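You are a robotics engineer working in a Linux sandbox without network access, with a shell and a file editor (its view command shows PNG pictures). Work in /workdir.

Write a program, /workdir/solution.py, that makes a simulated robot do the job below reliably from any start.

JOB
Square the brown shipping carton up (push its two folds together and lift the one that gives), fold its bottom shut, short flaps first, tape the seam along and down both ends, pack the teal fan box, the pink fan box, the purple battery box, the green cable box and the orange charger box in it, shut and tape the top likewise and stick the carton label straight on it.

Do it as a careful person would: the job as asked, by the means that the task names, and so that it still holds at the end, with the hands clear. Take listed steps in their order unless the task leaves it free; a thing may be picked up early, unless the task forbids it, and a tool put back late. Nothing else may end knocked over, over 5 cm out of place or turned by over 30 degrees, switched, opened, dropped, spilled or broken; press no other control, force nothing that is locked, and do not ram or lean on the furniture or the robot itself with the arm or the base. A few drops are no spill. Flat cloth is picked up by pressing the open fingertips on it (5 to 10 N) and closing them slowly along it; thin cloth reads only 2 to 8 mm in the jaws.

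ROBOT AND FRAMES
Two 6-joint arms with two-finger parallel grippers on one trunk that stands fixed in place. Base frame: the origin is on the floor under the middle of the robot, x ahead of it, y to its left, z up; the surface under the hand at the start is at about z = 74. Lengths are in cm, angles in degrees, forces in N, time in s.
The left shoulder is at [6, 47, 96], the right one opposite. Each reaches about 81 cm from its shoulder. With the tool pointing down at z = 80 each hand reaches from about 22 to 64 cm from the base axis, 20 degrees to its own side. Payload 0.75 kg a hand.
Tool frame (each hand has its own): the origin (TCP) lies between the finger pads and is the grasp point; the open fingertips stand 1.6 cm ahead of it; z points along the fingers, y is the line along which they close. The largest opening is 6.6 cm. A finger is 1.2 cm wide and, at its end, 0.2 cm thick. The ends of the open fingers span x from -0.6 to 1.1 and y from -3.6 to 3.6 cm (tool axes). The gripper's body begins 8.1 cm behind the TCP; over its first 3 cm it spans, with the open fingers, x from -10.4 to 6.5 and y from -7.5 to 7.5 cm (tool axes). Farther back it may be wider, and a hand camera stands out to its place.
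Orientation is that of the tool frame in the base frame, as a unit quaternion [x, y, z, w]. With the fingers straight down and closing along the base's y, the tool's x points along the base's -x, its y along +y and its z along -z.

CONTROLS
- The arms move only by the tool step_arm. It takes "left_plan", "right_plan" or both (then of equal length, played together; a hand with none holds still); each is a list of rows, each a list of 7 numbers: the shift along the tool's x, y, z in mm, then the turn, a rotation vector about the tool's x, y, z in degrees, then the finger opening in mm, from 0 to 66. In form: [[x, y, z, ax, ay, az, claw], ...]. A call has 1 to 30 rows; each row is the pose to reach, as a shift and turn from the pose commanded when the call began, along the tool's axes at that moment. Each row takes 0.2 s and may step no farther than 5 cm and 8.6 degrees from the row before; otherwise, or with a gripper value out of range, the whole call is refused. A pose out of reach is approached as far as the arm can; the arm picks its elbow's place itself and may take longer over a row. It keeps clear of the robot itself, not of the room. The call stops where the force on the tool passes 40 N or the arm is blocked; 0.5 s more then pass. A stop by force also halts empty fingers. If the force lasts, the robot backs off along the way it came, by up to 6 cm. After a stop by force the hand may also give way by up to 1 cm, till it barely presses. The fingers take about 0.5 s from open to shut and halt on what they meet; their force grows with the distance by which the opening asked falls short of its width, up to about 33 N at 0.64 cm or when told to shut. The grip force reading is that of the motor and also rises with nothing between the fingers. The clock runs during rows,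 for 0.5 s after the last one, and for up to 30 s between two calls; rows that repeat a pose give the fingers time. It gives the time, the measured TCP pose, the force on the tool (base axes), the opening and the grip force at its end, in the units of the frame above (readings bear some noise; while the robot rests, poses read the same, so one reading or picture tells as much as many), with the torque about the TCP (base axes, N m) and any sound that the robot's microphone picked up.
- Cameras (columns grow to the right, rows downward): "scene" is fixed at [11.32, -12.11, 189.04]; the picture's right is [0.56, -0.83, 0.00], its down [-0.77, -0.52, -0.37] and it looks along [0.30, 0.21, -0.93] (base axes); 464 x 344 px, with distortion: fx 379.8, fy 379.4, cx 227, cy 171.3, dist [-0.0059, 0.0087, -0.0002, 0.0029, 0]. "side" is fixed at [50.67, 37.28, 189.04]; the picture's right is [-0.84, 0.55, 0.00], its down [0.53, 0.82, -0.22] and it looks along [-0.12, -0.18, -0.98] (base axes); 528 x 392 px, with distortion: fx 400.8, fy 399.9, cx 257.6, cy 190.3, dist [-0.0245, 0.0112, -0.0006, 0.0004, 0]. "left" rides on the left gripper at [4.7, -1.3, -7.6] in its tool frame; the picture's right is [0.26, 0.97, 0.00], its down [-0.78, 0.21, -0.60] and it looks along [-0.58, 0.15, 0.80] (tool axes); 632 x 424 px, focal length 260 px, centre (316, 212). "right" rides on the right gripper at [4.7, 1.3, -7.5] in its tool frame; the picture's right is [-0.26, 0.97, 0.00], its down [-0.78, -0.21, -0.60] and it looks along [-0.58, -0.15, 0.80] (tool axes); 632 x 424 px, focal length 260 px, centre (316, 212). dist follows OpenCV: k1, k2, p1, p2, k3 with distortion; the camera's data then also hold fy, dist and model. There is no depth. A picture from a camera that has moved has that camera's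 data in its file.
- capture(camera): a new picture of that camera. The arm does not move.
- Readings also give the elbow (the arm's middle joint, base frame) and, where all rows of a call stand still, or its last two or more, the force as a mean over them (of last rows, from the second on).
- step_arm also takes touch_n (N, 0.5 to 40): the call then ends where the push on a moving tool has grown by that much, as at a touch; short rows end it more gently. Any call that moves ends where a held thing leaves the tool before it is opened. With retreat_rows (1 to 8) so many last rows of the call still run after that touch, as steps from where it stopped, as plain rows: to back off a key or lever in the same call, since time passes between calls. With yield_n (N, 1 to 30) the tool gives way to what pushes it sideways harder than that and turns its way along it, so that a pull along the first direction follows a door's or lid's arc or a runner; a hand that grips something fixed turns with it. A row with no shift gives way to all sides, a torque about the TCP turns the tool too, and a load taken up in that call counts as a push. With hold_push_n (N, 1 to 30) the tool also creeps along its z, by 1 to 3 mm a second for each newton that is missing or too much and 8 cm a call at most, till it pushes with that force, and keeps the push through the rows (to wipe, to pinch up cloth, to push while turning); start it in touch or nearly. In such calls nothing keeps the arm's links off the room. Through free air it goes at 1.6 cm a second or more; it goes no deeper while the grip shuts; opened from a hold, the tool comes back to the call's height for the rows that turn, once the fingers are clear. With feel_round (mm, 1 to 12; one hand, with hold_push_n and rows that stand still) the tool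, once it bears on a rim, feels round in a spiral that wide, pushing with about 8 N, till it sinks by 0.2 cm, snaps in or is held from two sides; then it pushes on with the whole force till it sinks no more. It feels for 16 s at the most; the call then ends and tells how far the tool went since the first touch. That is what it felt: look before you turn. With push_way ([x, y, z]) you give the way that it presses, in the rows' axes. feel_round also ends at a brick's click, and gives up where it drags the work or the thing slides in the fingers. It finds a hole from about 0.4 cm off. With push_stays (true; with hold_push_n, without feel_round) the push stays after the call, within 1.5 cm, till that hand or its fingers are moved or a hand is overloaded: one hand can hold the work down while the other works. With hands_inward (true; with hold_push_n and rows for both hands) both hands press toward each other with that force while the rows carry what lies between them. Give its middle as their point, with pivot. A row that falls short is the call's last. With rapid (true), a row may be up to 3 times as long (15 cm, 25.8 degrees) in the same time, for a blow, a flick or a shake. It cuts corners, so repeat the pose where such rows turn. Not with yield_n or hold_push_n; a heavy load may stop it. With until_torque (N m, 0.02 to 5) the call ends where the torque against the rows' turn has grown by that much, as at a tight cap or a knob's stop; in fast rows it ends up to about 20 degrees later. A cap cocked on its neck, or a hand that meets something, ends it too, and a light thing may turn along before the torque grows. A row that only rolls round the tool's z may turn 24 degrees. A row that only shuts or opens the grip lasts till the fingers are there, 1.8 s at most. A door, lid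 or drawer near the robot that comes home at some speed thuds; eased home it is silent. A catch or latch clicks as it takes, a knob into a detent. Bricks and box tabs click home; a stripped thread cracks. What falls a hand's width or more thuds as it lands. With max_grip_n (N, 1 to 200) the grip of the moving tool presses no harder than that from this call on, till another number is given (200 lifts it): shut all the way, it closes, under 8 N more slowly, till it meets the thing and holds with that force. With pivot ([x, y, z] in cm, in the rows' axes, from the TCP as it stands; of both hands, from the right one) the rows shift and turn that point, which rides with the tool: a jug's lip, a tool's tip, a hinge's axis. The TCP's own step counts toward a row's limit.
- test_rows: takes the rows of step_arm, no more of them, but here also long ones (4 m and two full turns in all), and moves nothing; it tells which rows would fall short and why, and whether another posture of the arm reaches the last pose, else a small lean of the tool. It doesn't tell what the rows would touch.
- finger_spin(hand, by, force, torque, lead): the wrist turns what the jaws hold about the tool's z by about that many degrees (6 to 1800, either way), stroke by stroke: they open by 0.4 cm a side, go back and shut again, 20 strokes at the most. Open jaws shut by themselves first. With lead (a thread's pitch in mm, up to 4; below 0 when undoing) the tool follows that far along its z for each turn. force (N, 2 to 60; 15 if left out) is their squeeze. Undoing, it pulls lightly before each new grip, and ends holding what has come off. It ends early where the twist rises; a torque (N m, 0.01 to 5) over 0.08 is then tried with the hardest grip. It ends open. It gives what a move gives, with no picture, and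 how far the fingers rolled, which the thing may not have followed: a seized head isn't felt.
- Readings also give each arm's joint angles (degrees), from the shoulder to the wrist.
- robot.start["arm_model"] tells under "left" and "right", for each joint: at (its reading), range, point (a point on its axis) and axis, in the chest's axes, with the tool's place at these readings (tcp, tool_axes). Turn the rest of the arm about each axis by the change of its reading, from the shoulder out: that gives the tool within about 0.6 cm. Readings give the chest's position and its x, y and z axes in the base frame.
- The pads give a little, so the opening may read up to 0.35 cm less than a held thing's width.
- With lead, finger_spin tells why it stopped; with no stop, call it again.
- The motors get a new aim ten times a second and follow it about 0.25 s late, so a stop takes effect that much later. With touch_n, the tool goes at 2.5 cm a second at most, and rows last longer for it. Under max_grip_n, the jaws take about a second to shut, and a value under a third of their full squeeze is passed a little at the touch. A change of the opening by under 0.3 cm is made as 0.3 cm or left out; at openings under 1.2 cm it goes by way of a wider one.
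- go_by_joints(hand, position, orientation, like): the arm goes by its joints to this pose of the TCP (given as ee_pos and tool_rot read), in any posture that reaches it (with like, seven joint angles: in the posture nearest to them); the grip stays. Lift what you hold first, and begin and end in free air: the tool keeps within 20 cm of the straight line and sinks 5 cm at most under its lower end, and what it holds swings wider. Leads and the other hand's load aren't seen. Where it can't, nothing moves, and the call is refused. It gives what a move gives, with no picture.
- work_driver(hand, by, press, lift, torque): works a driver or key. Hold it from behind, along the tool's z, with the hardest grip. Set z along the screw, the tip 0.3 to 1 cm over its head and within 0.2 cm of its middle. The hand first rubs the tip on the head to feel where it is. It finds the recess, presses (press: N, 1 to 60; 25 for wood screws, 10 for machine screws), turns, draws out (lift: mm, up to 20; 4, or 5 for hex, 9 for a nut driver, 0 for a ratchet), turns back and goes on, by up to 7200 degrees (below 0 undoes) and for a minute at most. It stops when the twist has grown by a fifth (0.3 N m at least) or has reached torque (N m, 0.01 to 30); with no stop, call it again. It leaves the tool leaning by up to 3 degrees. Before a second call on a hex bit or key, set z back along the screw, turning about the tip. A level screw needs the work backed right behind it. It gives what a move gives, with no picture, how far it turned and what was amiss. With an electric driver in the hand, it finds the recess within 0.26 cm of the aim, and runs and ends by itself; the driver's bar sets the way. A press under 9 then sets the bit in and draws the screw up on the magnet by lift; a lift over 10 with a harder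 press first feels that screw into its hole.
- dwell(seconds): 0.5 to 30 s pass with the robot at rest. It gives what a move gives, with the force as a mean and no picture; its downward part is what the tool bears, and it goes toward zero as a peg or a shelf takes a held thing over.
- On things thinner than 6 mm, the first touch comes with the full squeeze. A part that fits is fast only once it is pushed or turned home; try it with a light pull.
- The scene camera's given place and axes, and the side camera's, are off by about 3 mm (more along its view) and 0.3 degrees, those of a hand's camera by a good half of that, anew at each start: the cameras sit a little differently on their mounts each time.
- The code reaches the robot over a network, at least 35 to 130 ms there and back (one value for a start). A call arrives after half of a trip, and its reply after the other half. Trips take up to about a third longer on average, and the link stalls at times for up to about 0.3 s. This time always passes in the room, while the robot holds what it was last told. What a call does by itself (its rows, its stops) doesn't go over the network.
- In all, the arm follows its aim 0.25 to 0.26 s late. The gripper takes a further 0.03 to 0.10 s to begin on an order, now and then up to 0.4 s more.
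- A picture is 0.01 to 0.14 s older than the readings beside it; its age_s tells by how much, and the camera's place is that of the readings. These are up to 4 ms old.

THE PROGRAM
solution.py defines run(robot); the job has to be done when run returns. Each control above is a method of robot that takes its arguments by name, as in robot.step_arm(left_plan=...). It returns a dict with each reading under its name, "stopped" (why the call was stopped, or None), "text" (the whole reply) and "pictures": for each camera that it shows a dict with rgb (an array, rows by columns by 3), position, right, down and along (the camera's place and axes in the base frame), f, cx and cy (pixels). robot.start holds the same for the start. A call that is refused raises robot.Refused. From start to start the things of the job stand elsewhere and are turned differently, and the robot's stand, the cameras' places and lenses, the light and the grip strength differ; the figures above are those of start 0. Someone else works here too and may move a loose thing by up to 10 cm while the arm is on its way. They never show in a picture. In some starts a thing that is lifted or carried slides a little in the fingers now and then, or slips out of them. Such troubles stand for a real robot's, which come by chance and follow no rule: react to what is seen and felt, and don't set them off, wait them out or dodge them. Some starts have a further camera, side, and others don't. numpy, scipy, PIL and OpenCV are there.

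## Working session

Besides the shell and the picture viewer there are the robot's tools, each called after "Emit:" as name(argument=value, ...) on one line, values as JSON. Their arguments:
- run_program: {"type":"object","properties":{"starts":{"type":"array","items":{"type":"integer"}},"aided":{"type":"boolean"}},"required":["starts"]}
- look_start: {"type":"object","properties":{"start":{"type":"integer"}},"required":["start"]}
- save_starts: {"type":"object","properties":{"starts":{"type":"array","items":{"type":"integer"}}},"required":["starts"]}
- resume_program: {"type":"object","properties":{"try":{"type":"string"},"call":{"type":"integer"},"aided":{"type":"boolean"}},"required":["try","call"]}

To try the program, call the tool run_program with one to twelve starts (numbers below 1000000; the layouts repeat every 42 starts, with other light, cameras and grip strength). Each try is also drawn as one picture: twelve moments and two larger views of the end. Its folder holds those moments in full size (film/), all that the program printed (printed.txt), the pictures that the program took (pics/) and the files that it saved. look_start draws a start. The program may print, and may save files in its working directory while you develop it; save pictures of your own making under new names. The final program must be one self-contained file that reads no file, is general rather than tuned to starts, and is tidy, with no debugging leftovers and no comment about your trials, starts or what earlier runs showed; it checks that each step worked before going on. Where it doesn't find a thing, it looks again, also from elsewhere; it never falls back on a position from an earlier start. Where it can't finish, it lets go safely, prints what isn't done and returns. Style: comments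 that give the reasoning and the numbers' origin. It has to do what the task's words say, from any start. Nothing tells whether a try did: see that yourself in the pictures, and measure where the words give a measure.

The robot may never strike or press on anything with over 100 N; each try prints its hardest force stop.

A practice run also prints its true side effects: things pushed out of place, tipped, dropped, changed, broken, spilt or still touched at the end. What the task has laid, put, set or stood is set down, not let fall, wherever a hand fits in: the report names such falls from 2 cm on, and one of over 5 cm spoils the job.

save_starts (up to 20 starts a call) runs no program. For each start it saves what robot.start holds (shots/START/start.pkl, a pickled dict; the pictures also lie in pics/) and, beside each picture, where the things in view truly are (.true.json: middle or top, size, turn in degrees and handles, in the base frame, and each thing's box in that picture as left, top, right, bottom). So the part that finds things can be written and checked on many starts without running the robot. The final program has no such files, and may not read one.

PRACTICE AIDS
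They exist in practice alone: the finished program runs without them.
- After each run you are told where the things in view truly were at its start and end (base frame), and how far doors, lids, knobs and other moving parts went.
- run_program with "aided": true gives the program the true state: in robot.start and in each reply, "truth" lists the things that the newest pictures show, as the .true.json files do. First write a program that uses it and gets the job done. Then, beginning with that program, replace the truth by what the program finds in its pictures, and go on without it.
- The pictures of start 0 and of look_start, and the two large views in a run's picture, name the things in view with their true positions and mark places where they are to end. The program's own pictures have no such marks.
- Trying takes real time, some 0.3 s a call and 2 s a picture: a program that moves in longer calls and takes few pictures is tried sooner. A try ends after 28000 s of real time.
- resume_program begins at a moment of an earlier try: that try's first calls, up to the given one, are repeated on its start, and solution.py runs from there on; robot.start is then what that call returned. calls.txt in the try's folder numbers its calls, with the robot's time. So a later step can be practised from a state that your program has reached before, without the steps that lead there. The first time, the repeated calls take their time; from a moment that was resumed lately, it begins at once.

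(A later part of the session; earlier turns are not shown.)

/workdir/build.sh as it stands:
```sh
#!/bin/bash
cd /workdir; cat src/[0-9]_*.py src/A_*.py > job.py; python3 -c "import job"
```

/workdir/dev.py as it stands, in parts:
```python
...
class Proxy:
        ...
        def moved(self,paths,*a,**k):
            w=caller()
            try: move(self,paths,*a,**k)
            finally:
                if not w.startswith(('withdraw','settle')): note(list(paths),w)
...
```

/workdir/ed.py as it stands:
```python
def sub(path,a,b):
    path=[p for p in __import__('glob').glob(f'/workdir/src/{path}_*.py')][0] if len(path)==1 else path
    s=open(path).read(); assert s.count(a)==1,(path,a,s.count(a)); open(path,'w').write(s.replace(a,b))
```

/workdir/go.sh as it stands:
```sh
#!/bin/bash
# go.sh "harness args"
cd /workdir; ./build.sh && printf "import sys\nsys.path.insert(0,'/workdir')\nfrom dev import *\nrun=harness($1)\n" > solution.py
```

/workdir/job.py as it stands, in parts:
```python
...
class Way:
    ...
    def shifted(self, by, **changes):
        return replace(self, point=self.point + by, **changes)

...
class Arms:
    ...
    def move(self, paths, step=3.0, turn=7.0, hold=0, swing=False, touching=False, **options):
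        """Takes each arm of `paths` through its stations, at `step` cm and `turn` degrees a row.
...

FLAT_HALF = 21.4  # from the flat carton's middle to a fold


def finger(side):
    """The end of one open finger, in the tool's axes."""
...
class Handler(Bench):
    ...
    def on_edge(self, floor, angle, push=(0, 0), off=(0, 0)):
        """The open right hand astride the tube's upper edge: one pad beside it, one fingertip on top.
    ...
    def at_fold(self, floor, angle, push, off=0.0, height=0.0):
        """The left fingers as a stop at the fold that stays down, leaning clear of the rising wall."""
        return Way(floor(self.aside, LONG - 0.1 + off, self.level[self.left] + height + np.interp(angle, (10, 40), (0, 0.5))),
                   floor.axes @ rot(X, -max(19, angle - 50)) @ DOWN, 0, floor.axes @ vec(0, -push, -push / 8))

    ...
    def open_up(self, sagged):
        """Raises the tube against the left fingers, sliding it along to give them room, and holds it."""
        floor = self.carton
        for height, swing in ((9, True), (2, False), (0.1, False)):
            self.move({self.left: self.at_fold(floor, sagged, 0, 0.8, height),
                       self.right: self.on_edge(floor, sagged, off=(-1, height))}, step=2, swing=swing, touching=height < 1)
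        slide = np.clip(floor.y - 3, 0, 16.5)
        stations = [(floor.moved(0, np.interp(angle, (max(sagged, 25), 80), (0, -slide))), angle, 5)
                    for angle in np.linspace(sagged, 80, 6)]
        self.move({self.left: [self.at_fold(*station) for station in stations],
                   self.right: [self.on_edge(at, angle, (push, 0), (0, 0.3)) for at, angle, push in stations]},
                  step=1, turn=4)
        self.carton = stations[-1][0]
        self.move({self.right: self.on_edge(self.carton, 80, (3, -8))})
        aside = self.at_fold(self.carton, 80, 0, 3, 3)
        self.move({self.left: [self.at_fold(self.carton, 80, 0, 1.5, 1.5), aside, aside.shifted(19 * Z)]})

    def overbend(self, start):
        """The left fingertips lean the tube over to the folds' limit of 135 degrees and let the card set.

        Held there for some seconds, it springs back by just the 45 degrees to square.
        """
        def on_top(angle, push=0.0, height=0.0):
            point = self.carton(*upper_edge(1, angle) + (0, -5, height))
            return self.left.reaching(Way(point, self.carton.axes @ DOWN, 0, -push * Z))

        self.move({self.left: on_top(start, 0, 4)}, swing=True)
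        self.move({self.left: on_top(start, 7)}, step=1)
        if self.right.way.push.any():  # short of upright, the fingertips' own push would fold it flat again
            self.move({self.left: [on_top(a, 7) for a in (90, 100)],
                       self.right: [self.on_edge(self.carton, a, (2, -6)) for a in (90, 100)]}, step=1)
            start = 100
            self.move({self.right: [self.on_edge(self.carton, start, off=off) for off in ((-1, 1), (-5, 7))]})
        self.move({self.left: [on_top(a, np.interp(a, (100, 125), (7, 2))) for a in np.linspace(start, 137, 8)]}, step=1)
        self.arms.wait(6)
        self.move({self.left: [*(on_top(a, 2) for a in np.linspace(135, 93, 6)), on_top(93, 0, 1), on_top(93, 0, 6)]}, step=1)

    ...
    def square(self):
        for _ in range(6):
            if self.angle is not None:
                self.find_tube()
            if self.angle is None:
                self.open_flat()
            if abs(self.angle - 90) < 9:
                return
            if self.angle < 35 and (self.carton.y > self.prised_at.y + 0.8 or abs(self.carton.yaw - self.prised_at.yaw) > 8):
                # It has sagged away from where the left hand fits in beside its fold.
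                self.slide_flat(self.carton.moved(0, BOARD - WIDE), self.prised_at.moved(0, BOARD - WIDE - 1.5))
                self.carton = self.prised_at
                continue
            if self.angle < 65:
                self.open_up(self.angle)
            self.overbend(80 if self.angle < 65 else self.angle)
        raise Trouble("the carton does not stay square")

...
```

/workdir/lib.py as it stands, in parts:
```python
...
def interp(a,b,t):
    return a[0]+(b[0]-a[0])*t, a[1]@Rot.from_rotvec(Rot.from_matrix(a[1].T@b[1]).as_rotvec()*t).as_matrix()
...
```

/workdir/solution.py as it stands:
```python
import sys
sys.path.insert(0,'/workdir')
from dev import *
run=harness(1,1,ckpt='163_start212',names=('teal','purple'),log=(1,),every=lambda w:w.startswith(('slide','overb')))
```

Emit:
resume_program(try="163_start212", call=26, aided=true)

```text
start 212: the program ran to its end; ended at 108 s after 39 calls; force stops 0; side effects: none; picture: runs/164_start212/film.png
truly, at the start (base frame, cm): brown shipping carton middle [39.0, 14.0, 74.2], turned -90.0 degrees; teal fan box middle [48.0, 33.5, 77.3], turned 0.0 degrees; brown shipping carton inside top [34.5, 14.0, 83.3], turned -90.0 degrees; pink fan box middle [48.0, 43.0, 77.3], turned 2.0 degrees; purple battery box middle [31.0, 32.2, 75.2], turned 0.0 degrees; green cable box middle [31.0, 39.2, 75.2], turned -3.0 degrees; orange charger box middle [42.7, 51.8, 75.7], turned -175.0 degrees; carton label middle [49.5, -39.0, 81.5], turned -90.0 degrees; brown shipping carton back bottom flap middle [29.4, -4.0, 75.2], turned to 0.0 degrees (shut 90.0, open 0.0); brown shipping carton back wall middle [39.0, -4.0, 75.2], turned to 178.0 degrees (shut 90.0, open 0.0); brown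 shipping carton front bottom flap middle [29.4, 14.0, 74.2], turned to 0.0 degrees (shut 90.0, open 0.0); brown shipping carton left bottom flap middle [29.8, 17.5, 74.9], turned to 0.0 degrees (shut 90.0, open 0.0); brown shipping carton left wall middle [39.0, 17.5, 74.9], turned to 2.0 degrees (shut 90.0, open 0.0); brown shipping carton back top flap middle [48.6, -4.0, 75.2], turned to 0.0 degrees (shut 90.0, open 0.0); brown shipping carton front top flap middle [48.6, 14.0, 74.2], turned to 0.0 degrees (shut 90.0, open 0.0); brown shipping carton left top flap middle [48.2, 17.5, 74.9], turned to 0.0 degrees (shut 90.0, open 0.0)
truly, at the end (base frame, cm): brown shipping carton middle [39.9, 3.8, 74.2], turned -89.0 degrees; teal fan box middle [48.1, 33.5, 77.3], turned 0.0 degrees; pink fan box middle [48.0, 43.0, 77.3], turned 2.0 degrees; purple battery box middle [31.0, 32.2, 75.2], turned 0.0 degrees; green cable box middle [31.0, 39.2, 75.2], turned -3.0 degrees; orange charger box middle [42.7, 51.8, 75.7], turned -175.0 degrees; carton label middle [49.5, -39.0, 81.5], turned -90.0 degrees; brown shipping carton right bottom flap middle [31.0, -8.8, 83.4], turned to -0.0 degrees (shut 90.0, open 0.0); brown shipping carton left bottom flap middle [30.4, 16.5, 83.4], turned to 0.0 degrees (shut 90.0, open 0.0); brown shipping carton back bottom flap middle [30.3, 4.1, 92.5], turned to 0.0 degrees (shut 90.0, open 0.0); brown shipping carton right wall middle [40.2, -8.6, 83.4], turned to 91.6 degrees (shut 90.0, open 0.0); brown shipping carton left wall middle [39.6, 16.8, 83.4], turned to 91.6 degrees (shut 90.0, open 0.0); brown shipping carton back wall middle [39.9, 4.3, 92.5], turned to 88.4 degrees (shut 90.0, open 0.0); brown shipping carton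 left top flap middle [48.8, 17.0, 83.4], turned to 0.0 degrees (shut 90.0, open 0.0); brown shipping carton right top flap middle [49.5, -8.4, 83.4], turned to 0.0 degrees (shut 90.0, open 0.0); red tape gun middle [40.4, -26.1, 76.9], turned 10.0 degrees
truly, parts that move: brown shipping carton back bottom flap turns from 90 (shut) to 0 (open) degrees: 0 at the start, 0 to 0 on the way, 0 at the end; brown shipping carton back wall turns from 90 (shut) to 0 (open) degrees: 178 at the start, 45 to 178 on the way, 88.4 at the end; brown shipping carton front bottom flap turns from 90 (shut) to 0 (open) degrees: 0 at the start, 0 to 0.1 on the way, 0.1 at the end; brown shipping carton left bottom flap turns from 90 (shut) to 0 (open) degrees: 0 at the start, 0 to 0 on the way, 0 at the end; brown shipping carton left wall turns from 90 (shut) to 0 (open) degrees: 2 at the start, 2 to 135 on the way, 91.6 at the end; brown shipping carton back top flap turns from 90 (shut) to 0 (open) degrees: 0 at the start, 0 to 0 on the way, 0 at the end; brown shipping carton front top flap turns from 90 (shut) to 0 (open) degrees: 0 at the start, 0 to 1.1 on the way, 1.1 at the end; brown shipping carton left top flap turns from 90 (shut) to 0 (open) degrees: 0 at the start, 0 to 0 on the way, 0 at the end
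```

```bash
cd /workdir && cat runs/164_start212/log.txt | cut -c1-200
```

```text
resumed, hands off by 0.03 C[39.0 14.0 74.2]-90/0 bw178 lw2
roomiest [38.5  4.9  0.3] -3 0.0
   ! 35 {'stopped in row 11 (left hand)': 'the force on the tool changed by as much as was asked; the c'} [('36.0 27.9 75.8', '-0 0 2'), ('35.9 -17.3 77.9', '-0 2 -0')]
   ! 36 {'stopped in row 5 (left hand)': 'the force on the tool changed by as much as was asked; the c'} [('36.4 27.8 75.8', '-0 0 -0'), ('35.9 -17.3 77.9', '1 1 -1')]
   ! 37 {'stopped in row 14 (right hand)': 'the force on the tool changed by as much as was asked; the c'} [('36.4 27.8 75.8', '-0 -0 -1'), ('36.4 -17.1 75.7', '-2 -2 2')]
   ! 38 {'stopped in row 6 (right hand)': 'the force on the tool changed by as much as was asked; the c'} [('36.4 27.8 75.8', '-1 0 -0'), ('36.9 -16.8 75.7', '-0 0 1')]
level [ 0.  -0.3]
apart 43.6165082406986
apart 43.37824830531848
apart 39.91626141804041
#54 overbend:1165 L e[-0.3 -0.2 -0.1] F[-4 4 -1] o0.0 | bw100 lw80 purple[31.0 32.2 75.2]0/0 teal[48.1 33.5 77.3]0/0
#55 overbend:1166 L e[0.2 0.2 -0.3] F[1 -2 13] o0.0 | bw100 ftf1 lw80 purple[31.0 32.2 75.2]0/0 teal[48.1 33.5 77.3]0/0
#56 overbend:1168 L e[0.5 0.5 -0.4] F[3 -0 5] o0.0 R e[0.2 -0.3 -0.3] F[-2 -6 7] o6.6 | bw77 ftf1 lw103 purple[31.0 32.2 75.2]0/0 teal[48.1 33.5 77.3]0/0
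#57 overbend:1171 R e[0.1 -0.0 -0.4] F[4 5 -0] o6.6 | bw78 ftf1 lw102 purple[31.0 32.2 75.2]0/0 teal[48.1 33.5 77.3]0/0
#58 overbend:1172 L e[0.2 0.0 0.1] F[2 -3 1] o0.0 | bw45 ftf1 lw135 purple[31.0 32.2 75.2]0/0 teal[48.1 33.5 77.3]0/0
#60 overbend:1174 L e[0.1 0.0 -0.4] F[0 -0 -2] o0.0 | purple[31.0 32.2 75.2]0/0 teal[48.1 33.5 77.3]0/0
tube [39.4  3.8  1.2 91.5]
== 1 squaring the carton: call 65 t=108 cpu=3 carton 39.4 3.8 1 | C[39.9 3.8 74.2]-89/0 purple[31.0 32.2 75.2]0/0 teal[48.1 33.5 77.3]0/0
```

```bash
cd /workdir && python3 - <<'E'
from ed import sub
sub('5','''FLAT_HALF = 21.4  # from the flat carton's middle to a fold
''','''FLAT_HALF = 21.4  # from the flat carton's middle to a fold
RAISED = 84       # the angle to which the tube is raised against the left fingers
FOOTHOLD = 11     # each hand's push on top of it from there: its folds resist with 6 N, the table holds half the push
''')
sub('5','''        stations = [(floor.moved(0, np.interp(angle, (max(sagged, 25), 80), (0, -slide))), angle, 5)
                    for angle in np.linspace(sagged, 80, 6)]''','''        stations = [(floor.moved(0, np.interp(angle, (max(sagged, 25), 80), (0, -slide))), angle, 5)
                    for angle in (*np.linspace(sagged, 80, 6), RAISED)]''')
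sub('5','''        self.move({self.right: self.on_edge(self.carton, 80, (3, -8))})
        aside = self.at_fold(self.carton, 80, 0, 3, 3)
        self.move({self.left: [self.at_fold(self.carton, 80, 0, 1.5, 1.5), aside, aside.shifted(19 * Z)]})''','''        self.move({self.right: self.on_edge(self.carton, RAISED, (3, -FOOTHOLD))})
        aside = self.at_fold(self.carton, RAISED, 0, 3, 3)
        self.move({self.left: [self.at_fold(self.carton, RAISED, 0, 1.5, 1.5), aside, aside.shifted(19 * Z)]})''')
sub('5','''            self.move({self.left: [on_top(a, 7) for a in (90, 100)],
                       self.right: [self.on_edge(self.carton, a, (2, -6)) for a in (90, 100)]}, step=1)''','''            self.move({self.left: [on_top(a, FOOTHOLD) for a in (90, 100)],
                       self.right: [self.on_edge(self.carton, a, (2, -push)) for a, push in ((90, FOOTHOLD), (100, 6))]},
                      step=1)''')
sub('5','''np.interp(a, (100, 125), (7, 2))''','''np.interp(a, (85, 100, 125), (7, FOOTHOLD, 2))''')
sub('5','''self.overbend(80 if self.angle < 65 else self.angle)''','''self.overbend(RAISED if self.angle < 65 else self.angle)''')
E
cat >> dev.py <<'E'
def weak_once(J):
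    job.FOOTHOLD,job.RAISED=3,80.01
    ft=job.Handler.find_tube
    def f2(self): job.FOOTHOLD,job.RAISED=11,84; ft(self)
    job.Handler.find_tube=f2
E
./go.sh "1,1,ckpt='163_start212',pre=weak_once,names=('teal','purple'),log=(1,),every=lambda w:w.startswith(('slide','overb','open_up'))"
```

```text
(no output)
```

Emit:
resume_program(try="163_start212", call=26, aided=true)

```text
start 212: the program ran to its end; ended at 1532 s after 741 calls; force stops 0; side effects: none; picture: runs/165_start212/film.png
truly, at the start (base frame, cm): brown shipping carton middle [39.0, 14.0, 74.2], turned -90.0 degrees; teal fan box middle [48.0, 33.5, 77.3], turned 0.0 degrees; brown shipping carton inside top [34.5, 14.0, 83.3], turned -90.0 degrees; pink fan box middle [48.0, 43.0, 77.3], turned 2.0 degrees; purple battery box middle [31.0, 32.2, 75.2], turned 0.0 degrees; green cable box middle [31.0, 39.2, 75.2], turned -3.0 degrees; orange charger box middle [42.7, 51.8, 75.7], turned -175.0 degrees; carton label middle [49.5, -39.0, 81.5], turned -90.0 degrees; brown shipping carton back bottom flap middle [29.4, -4.0, 75.2], turned to 0.0 degrees (shut 90.0, open 0.0); brown shipping carton back wall middle [39.0, -4.0, 75.2], turned to 178.0 degrees (shut 90.0, open 0.0); brown shipping carton front bottom flap middle [29.4, 14.0, 74.2], turned to 0.0 degrees (shut 90.0, open 0.0); brown shipping carton left bottom flap middle [29.8, 17.5, 74.9], turned to 0.0 degrees (shut 90.0, open 0.0); brown shipping carton left wall middle [39.0, 17.5, 74.9], turned to 2.0 degrees (shut 90.0, open 0.0); brown shipping carton back top flap middle [48.6, -4.0, 75.2], turned to 0.0 degrees (shut 90.0, open 0.0); brown shipping carton front top flap middle [48.6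, 14.0, 74.2], turned to 0.0 degrees (shut 90.0, open 0.0); brown shipping carton left top flap middle [48.2, 17.5, 74.9], turned to 0.0 degrees (shut 90.0, open 0.0)
truly, at the end (base frame, cm): teal fan box middle [48.0, 33.5, 77.3], turned 0.0 degrees; brown shipping carton inside top [29.6, 2.3, 83.3], turned -84.0 degrees; pink fan box middle [48.0, 43.0, 77.3], turned 2.0 degrees; purple battery box middle [31.0, 32.4, 75.2], turned -2.0 degrees; green cable box middle [31.0, 39.2, 75.2], turned -3.0 degrees; orange charger box middle [42.7, 51.8, 75.7], turned -175.0 degrees; carton label middle [49.8, -40.2, 81.5], turned -85.0 degrees; brown shipping carton back bottom flap middle [26.2, -16.0, 75.5], turned to 0.1 degrees (shut 90.0, open 0.0); brown shipping carton back wall middle [35.8, -15.1, 75.5], turned to 177.1 degrees (shut 90.0, open 0.0); red tape gun middle [39.6, -36.6, 76.9], turned 54.0 degrees; brown shipping carton back top flap middle [45.4, -14.2, 75.5], turned to 0.0 degrees (shut 90.0, open 0.0); brown shipping carton left wall middle [33.7, 6.3, 75.0], turned to 2.9 degrees (shut 90.0, open 0.0); brown shipping carton left bottom flap middle [24.5, 5.4, 75.0], turned to 0.1 degrees (shut 90.0, open 0.0); brown shipping carton front bottom flap middle [24.4, 1.8, 74.2], turned to 0.1 degrees (shut 90.0, open 0.0); brown shipping carton left top flap middle [42.9, 7.2, 75.0], turned to 0.1 degrees (shut 90.0, open 0.0); label feeder middle [52.4, -40.0, 77.7], turned -85.0 degrees
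truly, parts that move: brown shipping carton back bottom flap turns from 90 (shut) to 0 (open) degrees: 0 at the start, 0 to 0.1 on the way, 0.1 at the end; brown shipping carton back wall turns from 90 (shut) to 0 (open) degrees: 178 at the start, 100.3 to 178 on the way, 177.1 at the end; brown shipping carton front bottom flap turns from 90 (shut) to 0 (open) degrees: 0 at the start, 0 to 0.3 on the way, 0.1 at the end; brown shipping carton left bottom flap turns from 90 (shut) to 0 (open) degrees: 0 at the start, 0 to 0.2 on the way, 0.1 at the end; brown shipping carton left wall turns from 90 (shut) to 0 (open) degrees: 2 at the start, 2 to 79.7 on the way, 2.9 at the end; brown shipping carton back top flap turns from 90 (shut) to 0 (open) degrees: 0 at the start, 0 to 0.1 on the way, 0 at the end; brown shipping carton front top flap turns from 90 (shut) to 0 (open) degrees: 0 at the start, 0 to 0.9 on the way, 0.1 at the end; brown shipping carton left top flap turns from 90 (shut) to 0 (open) degrees: 0 at the start, 0 to 0.1 on the way, 0.1 at the end
```

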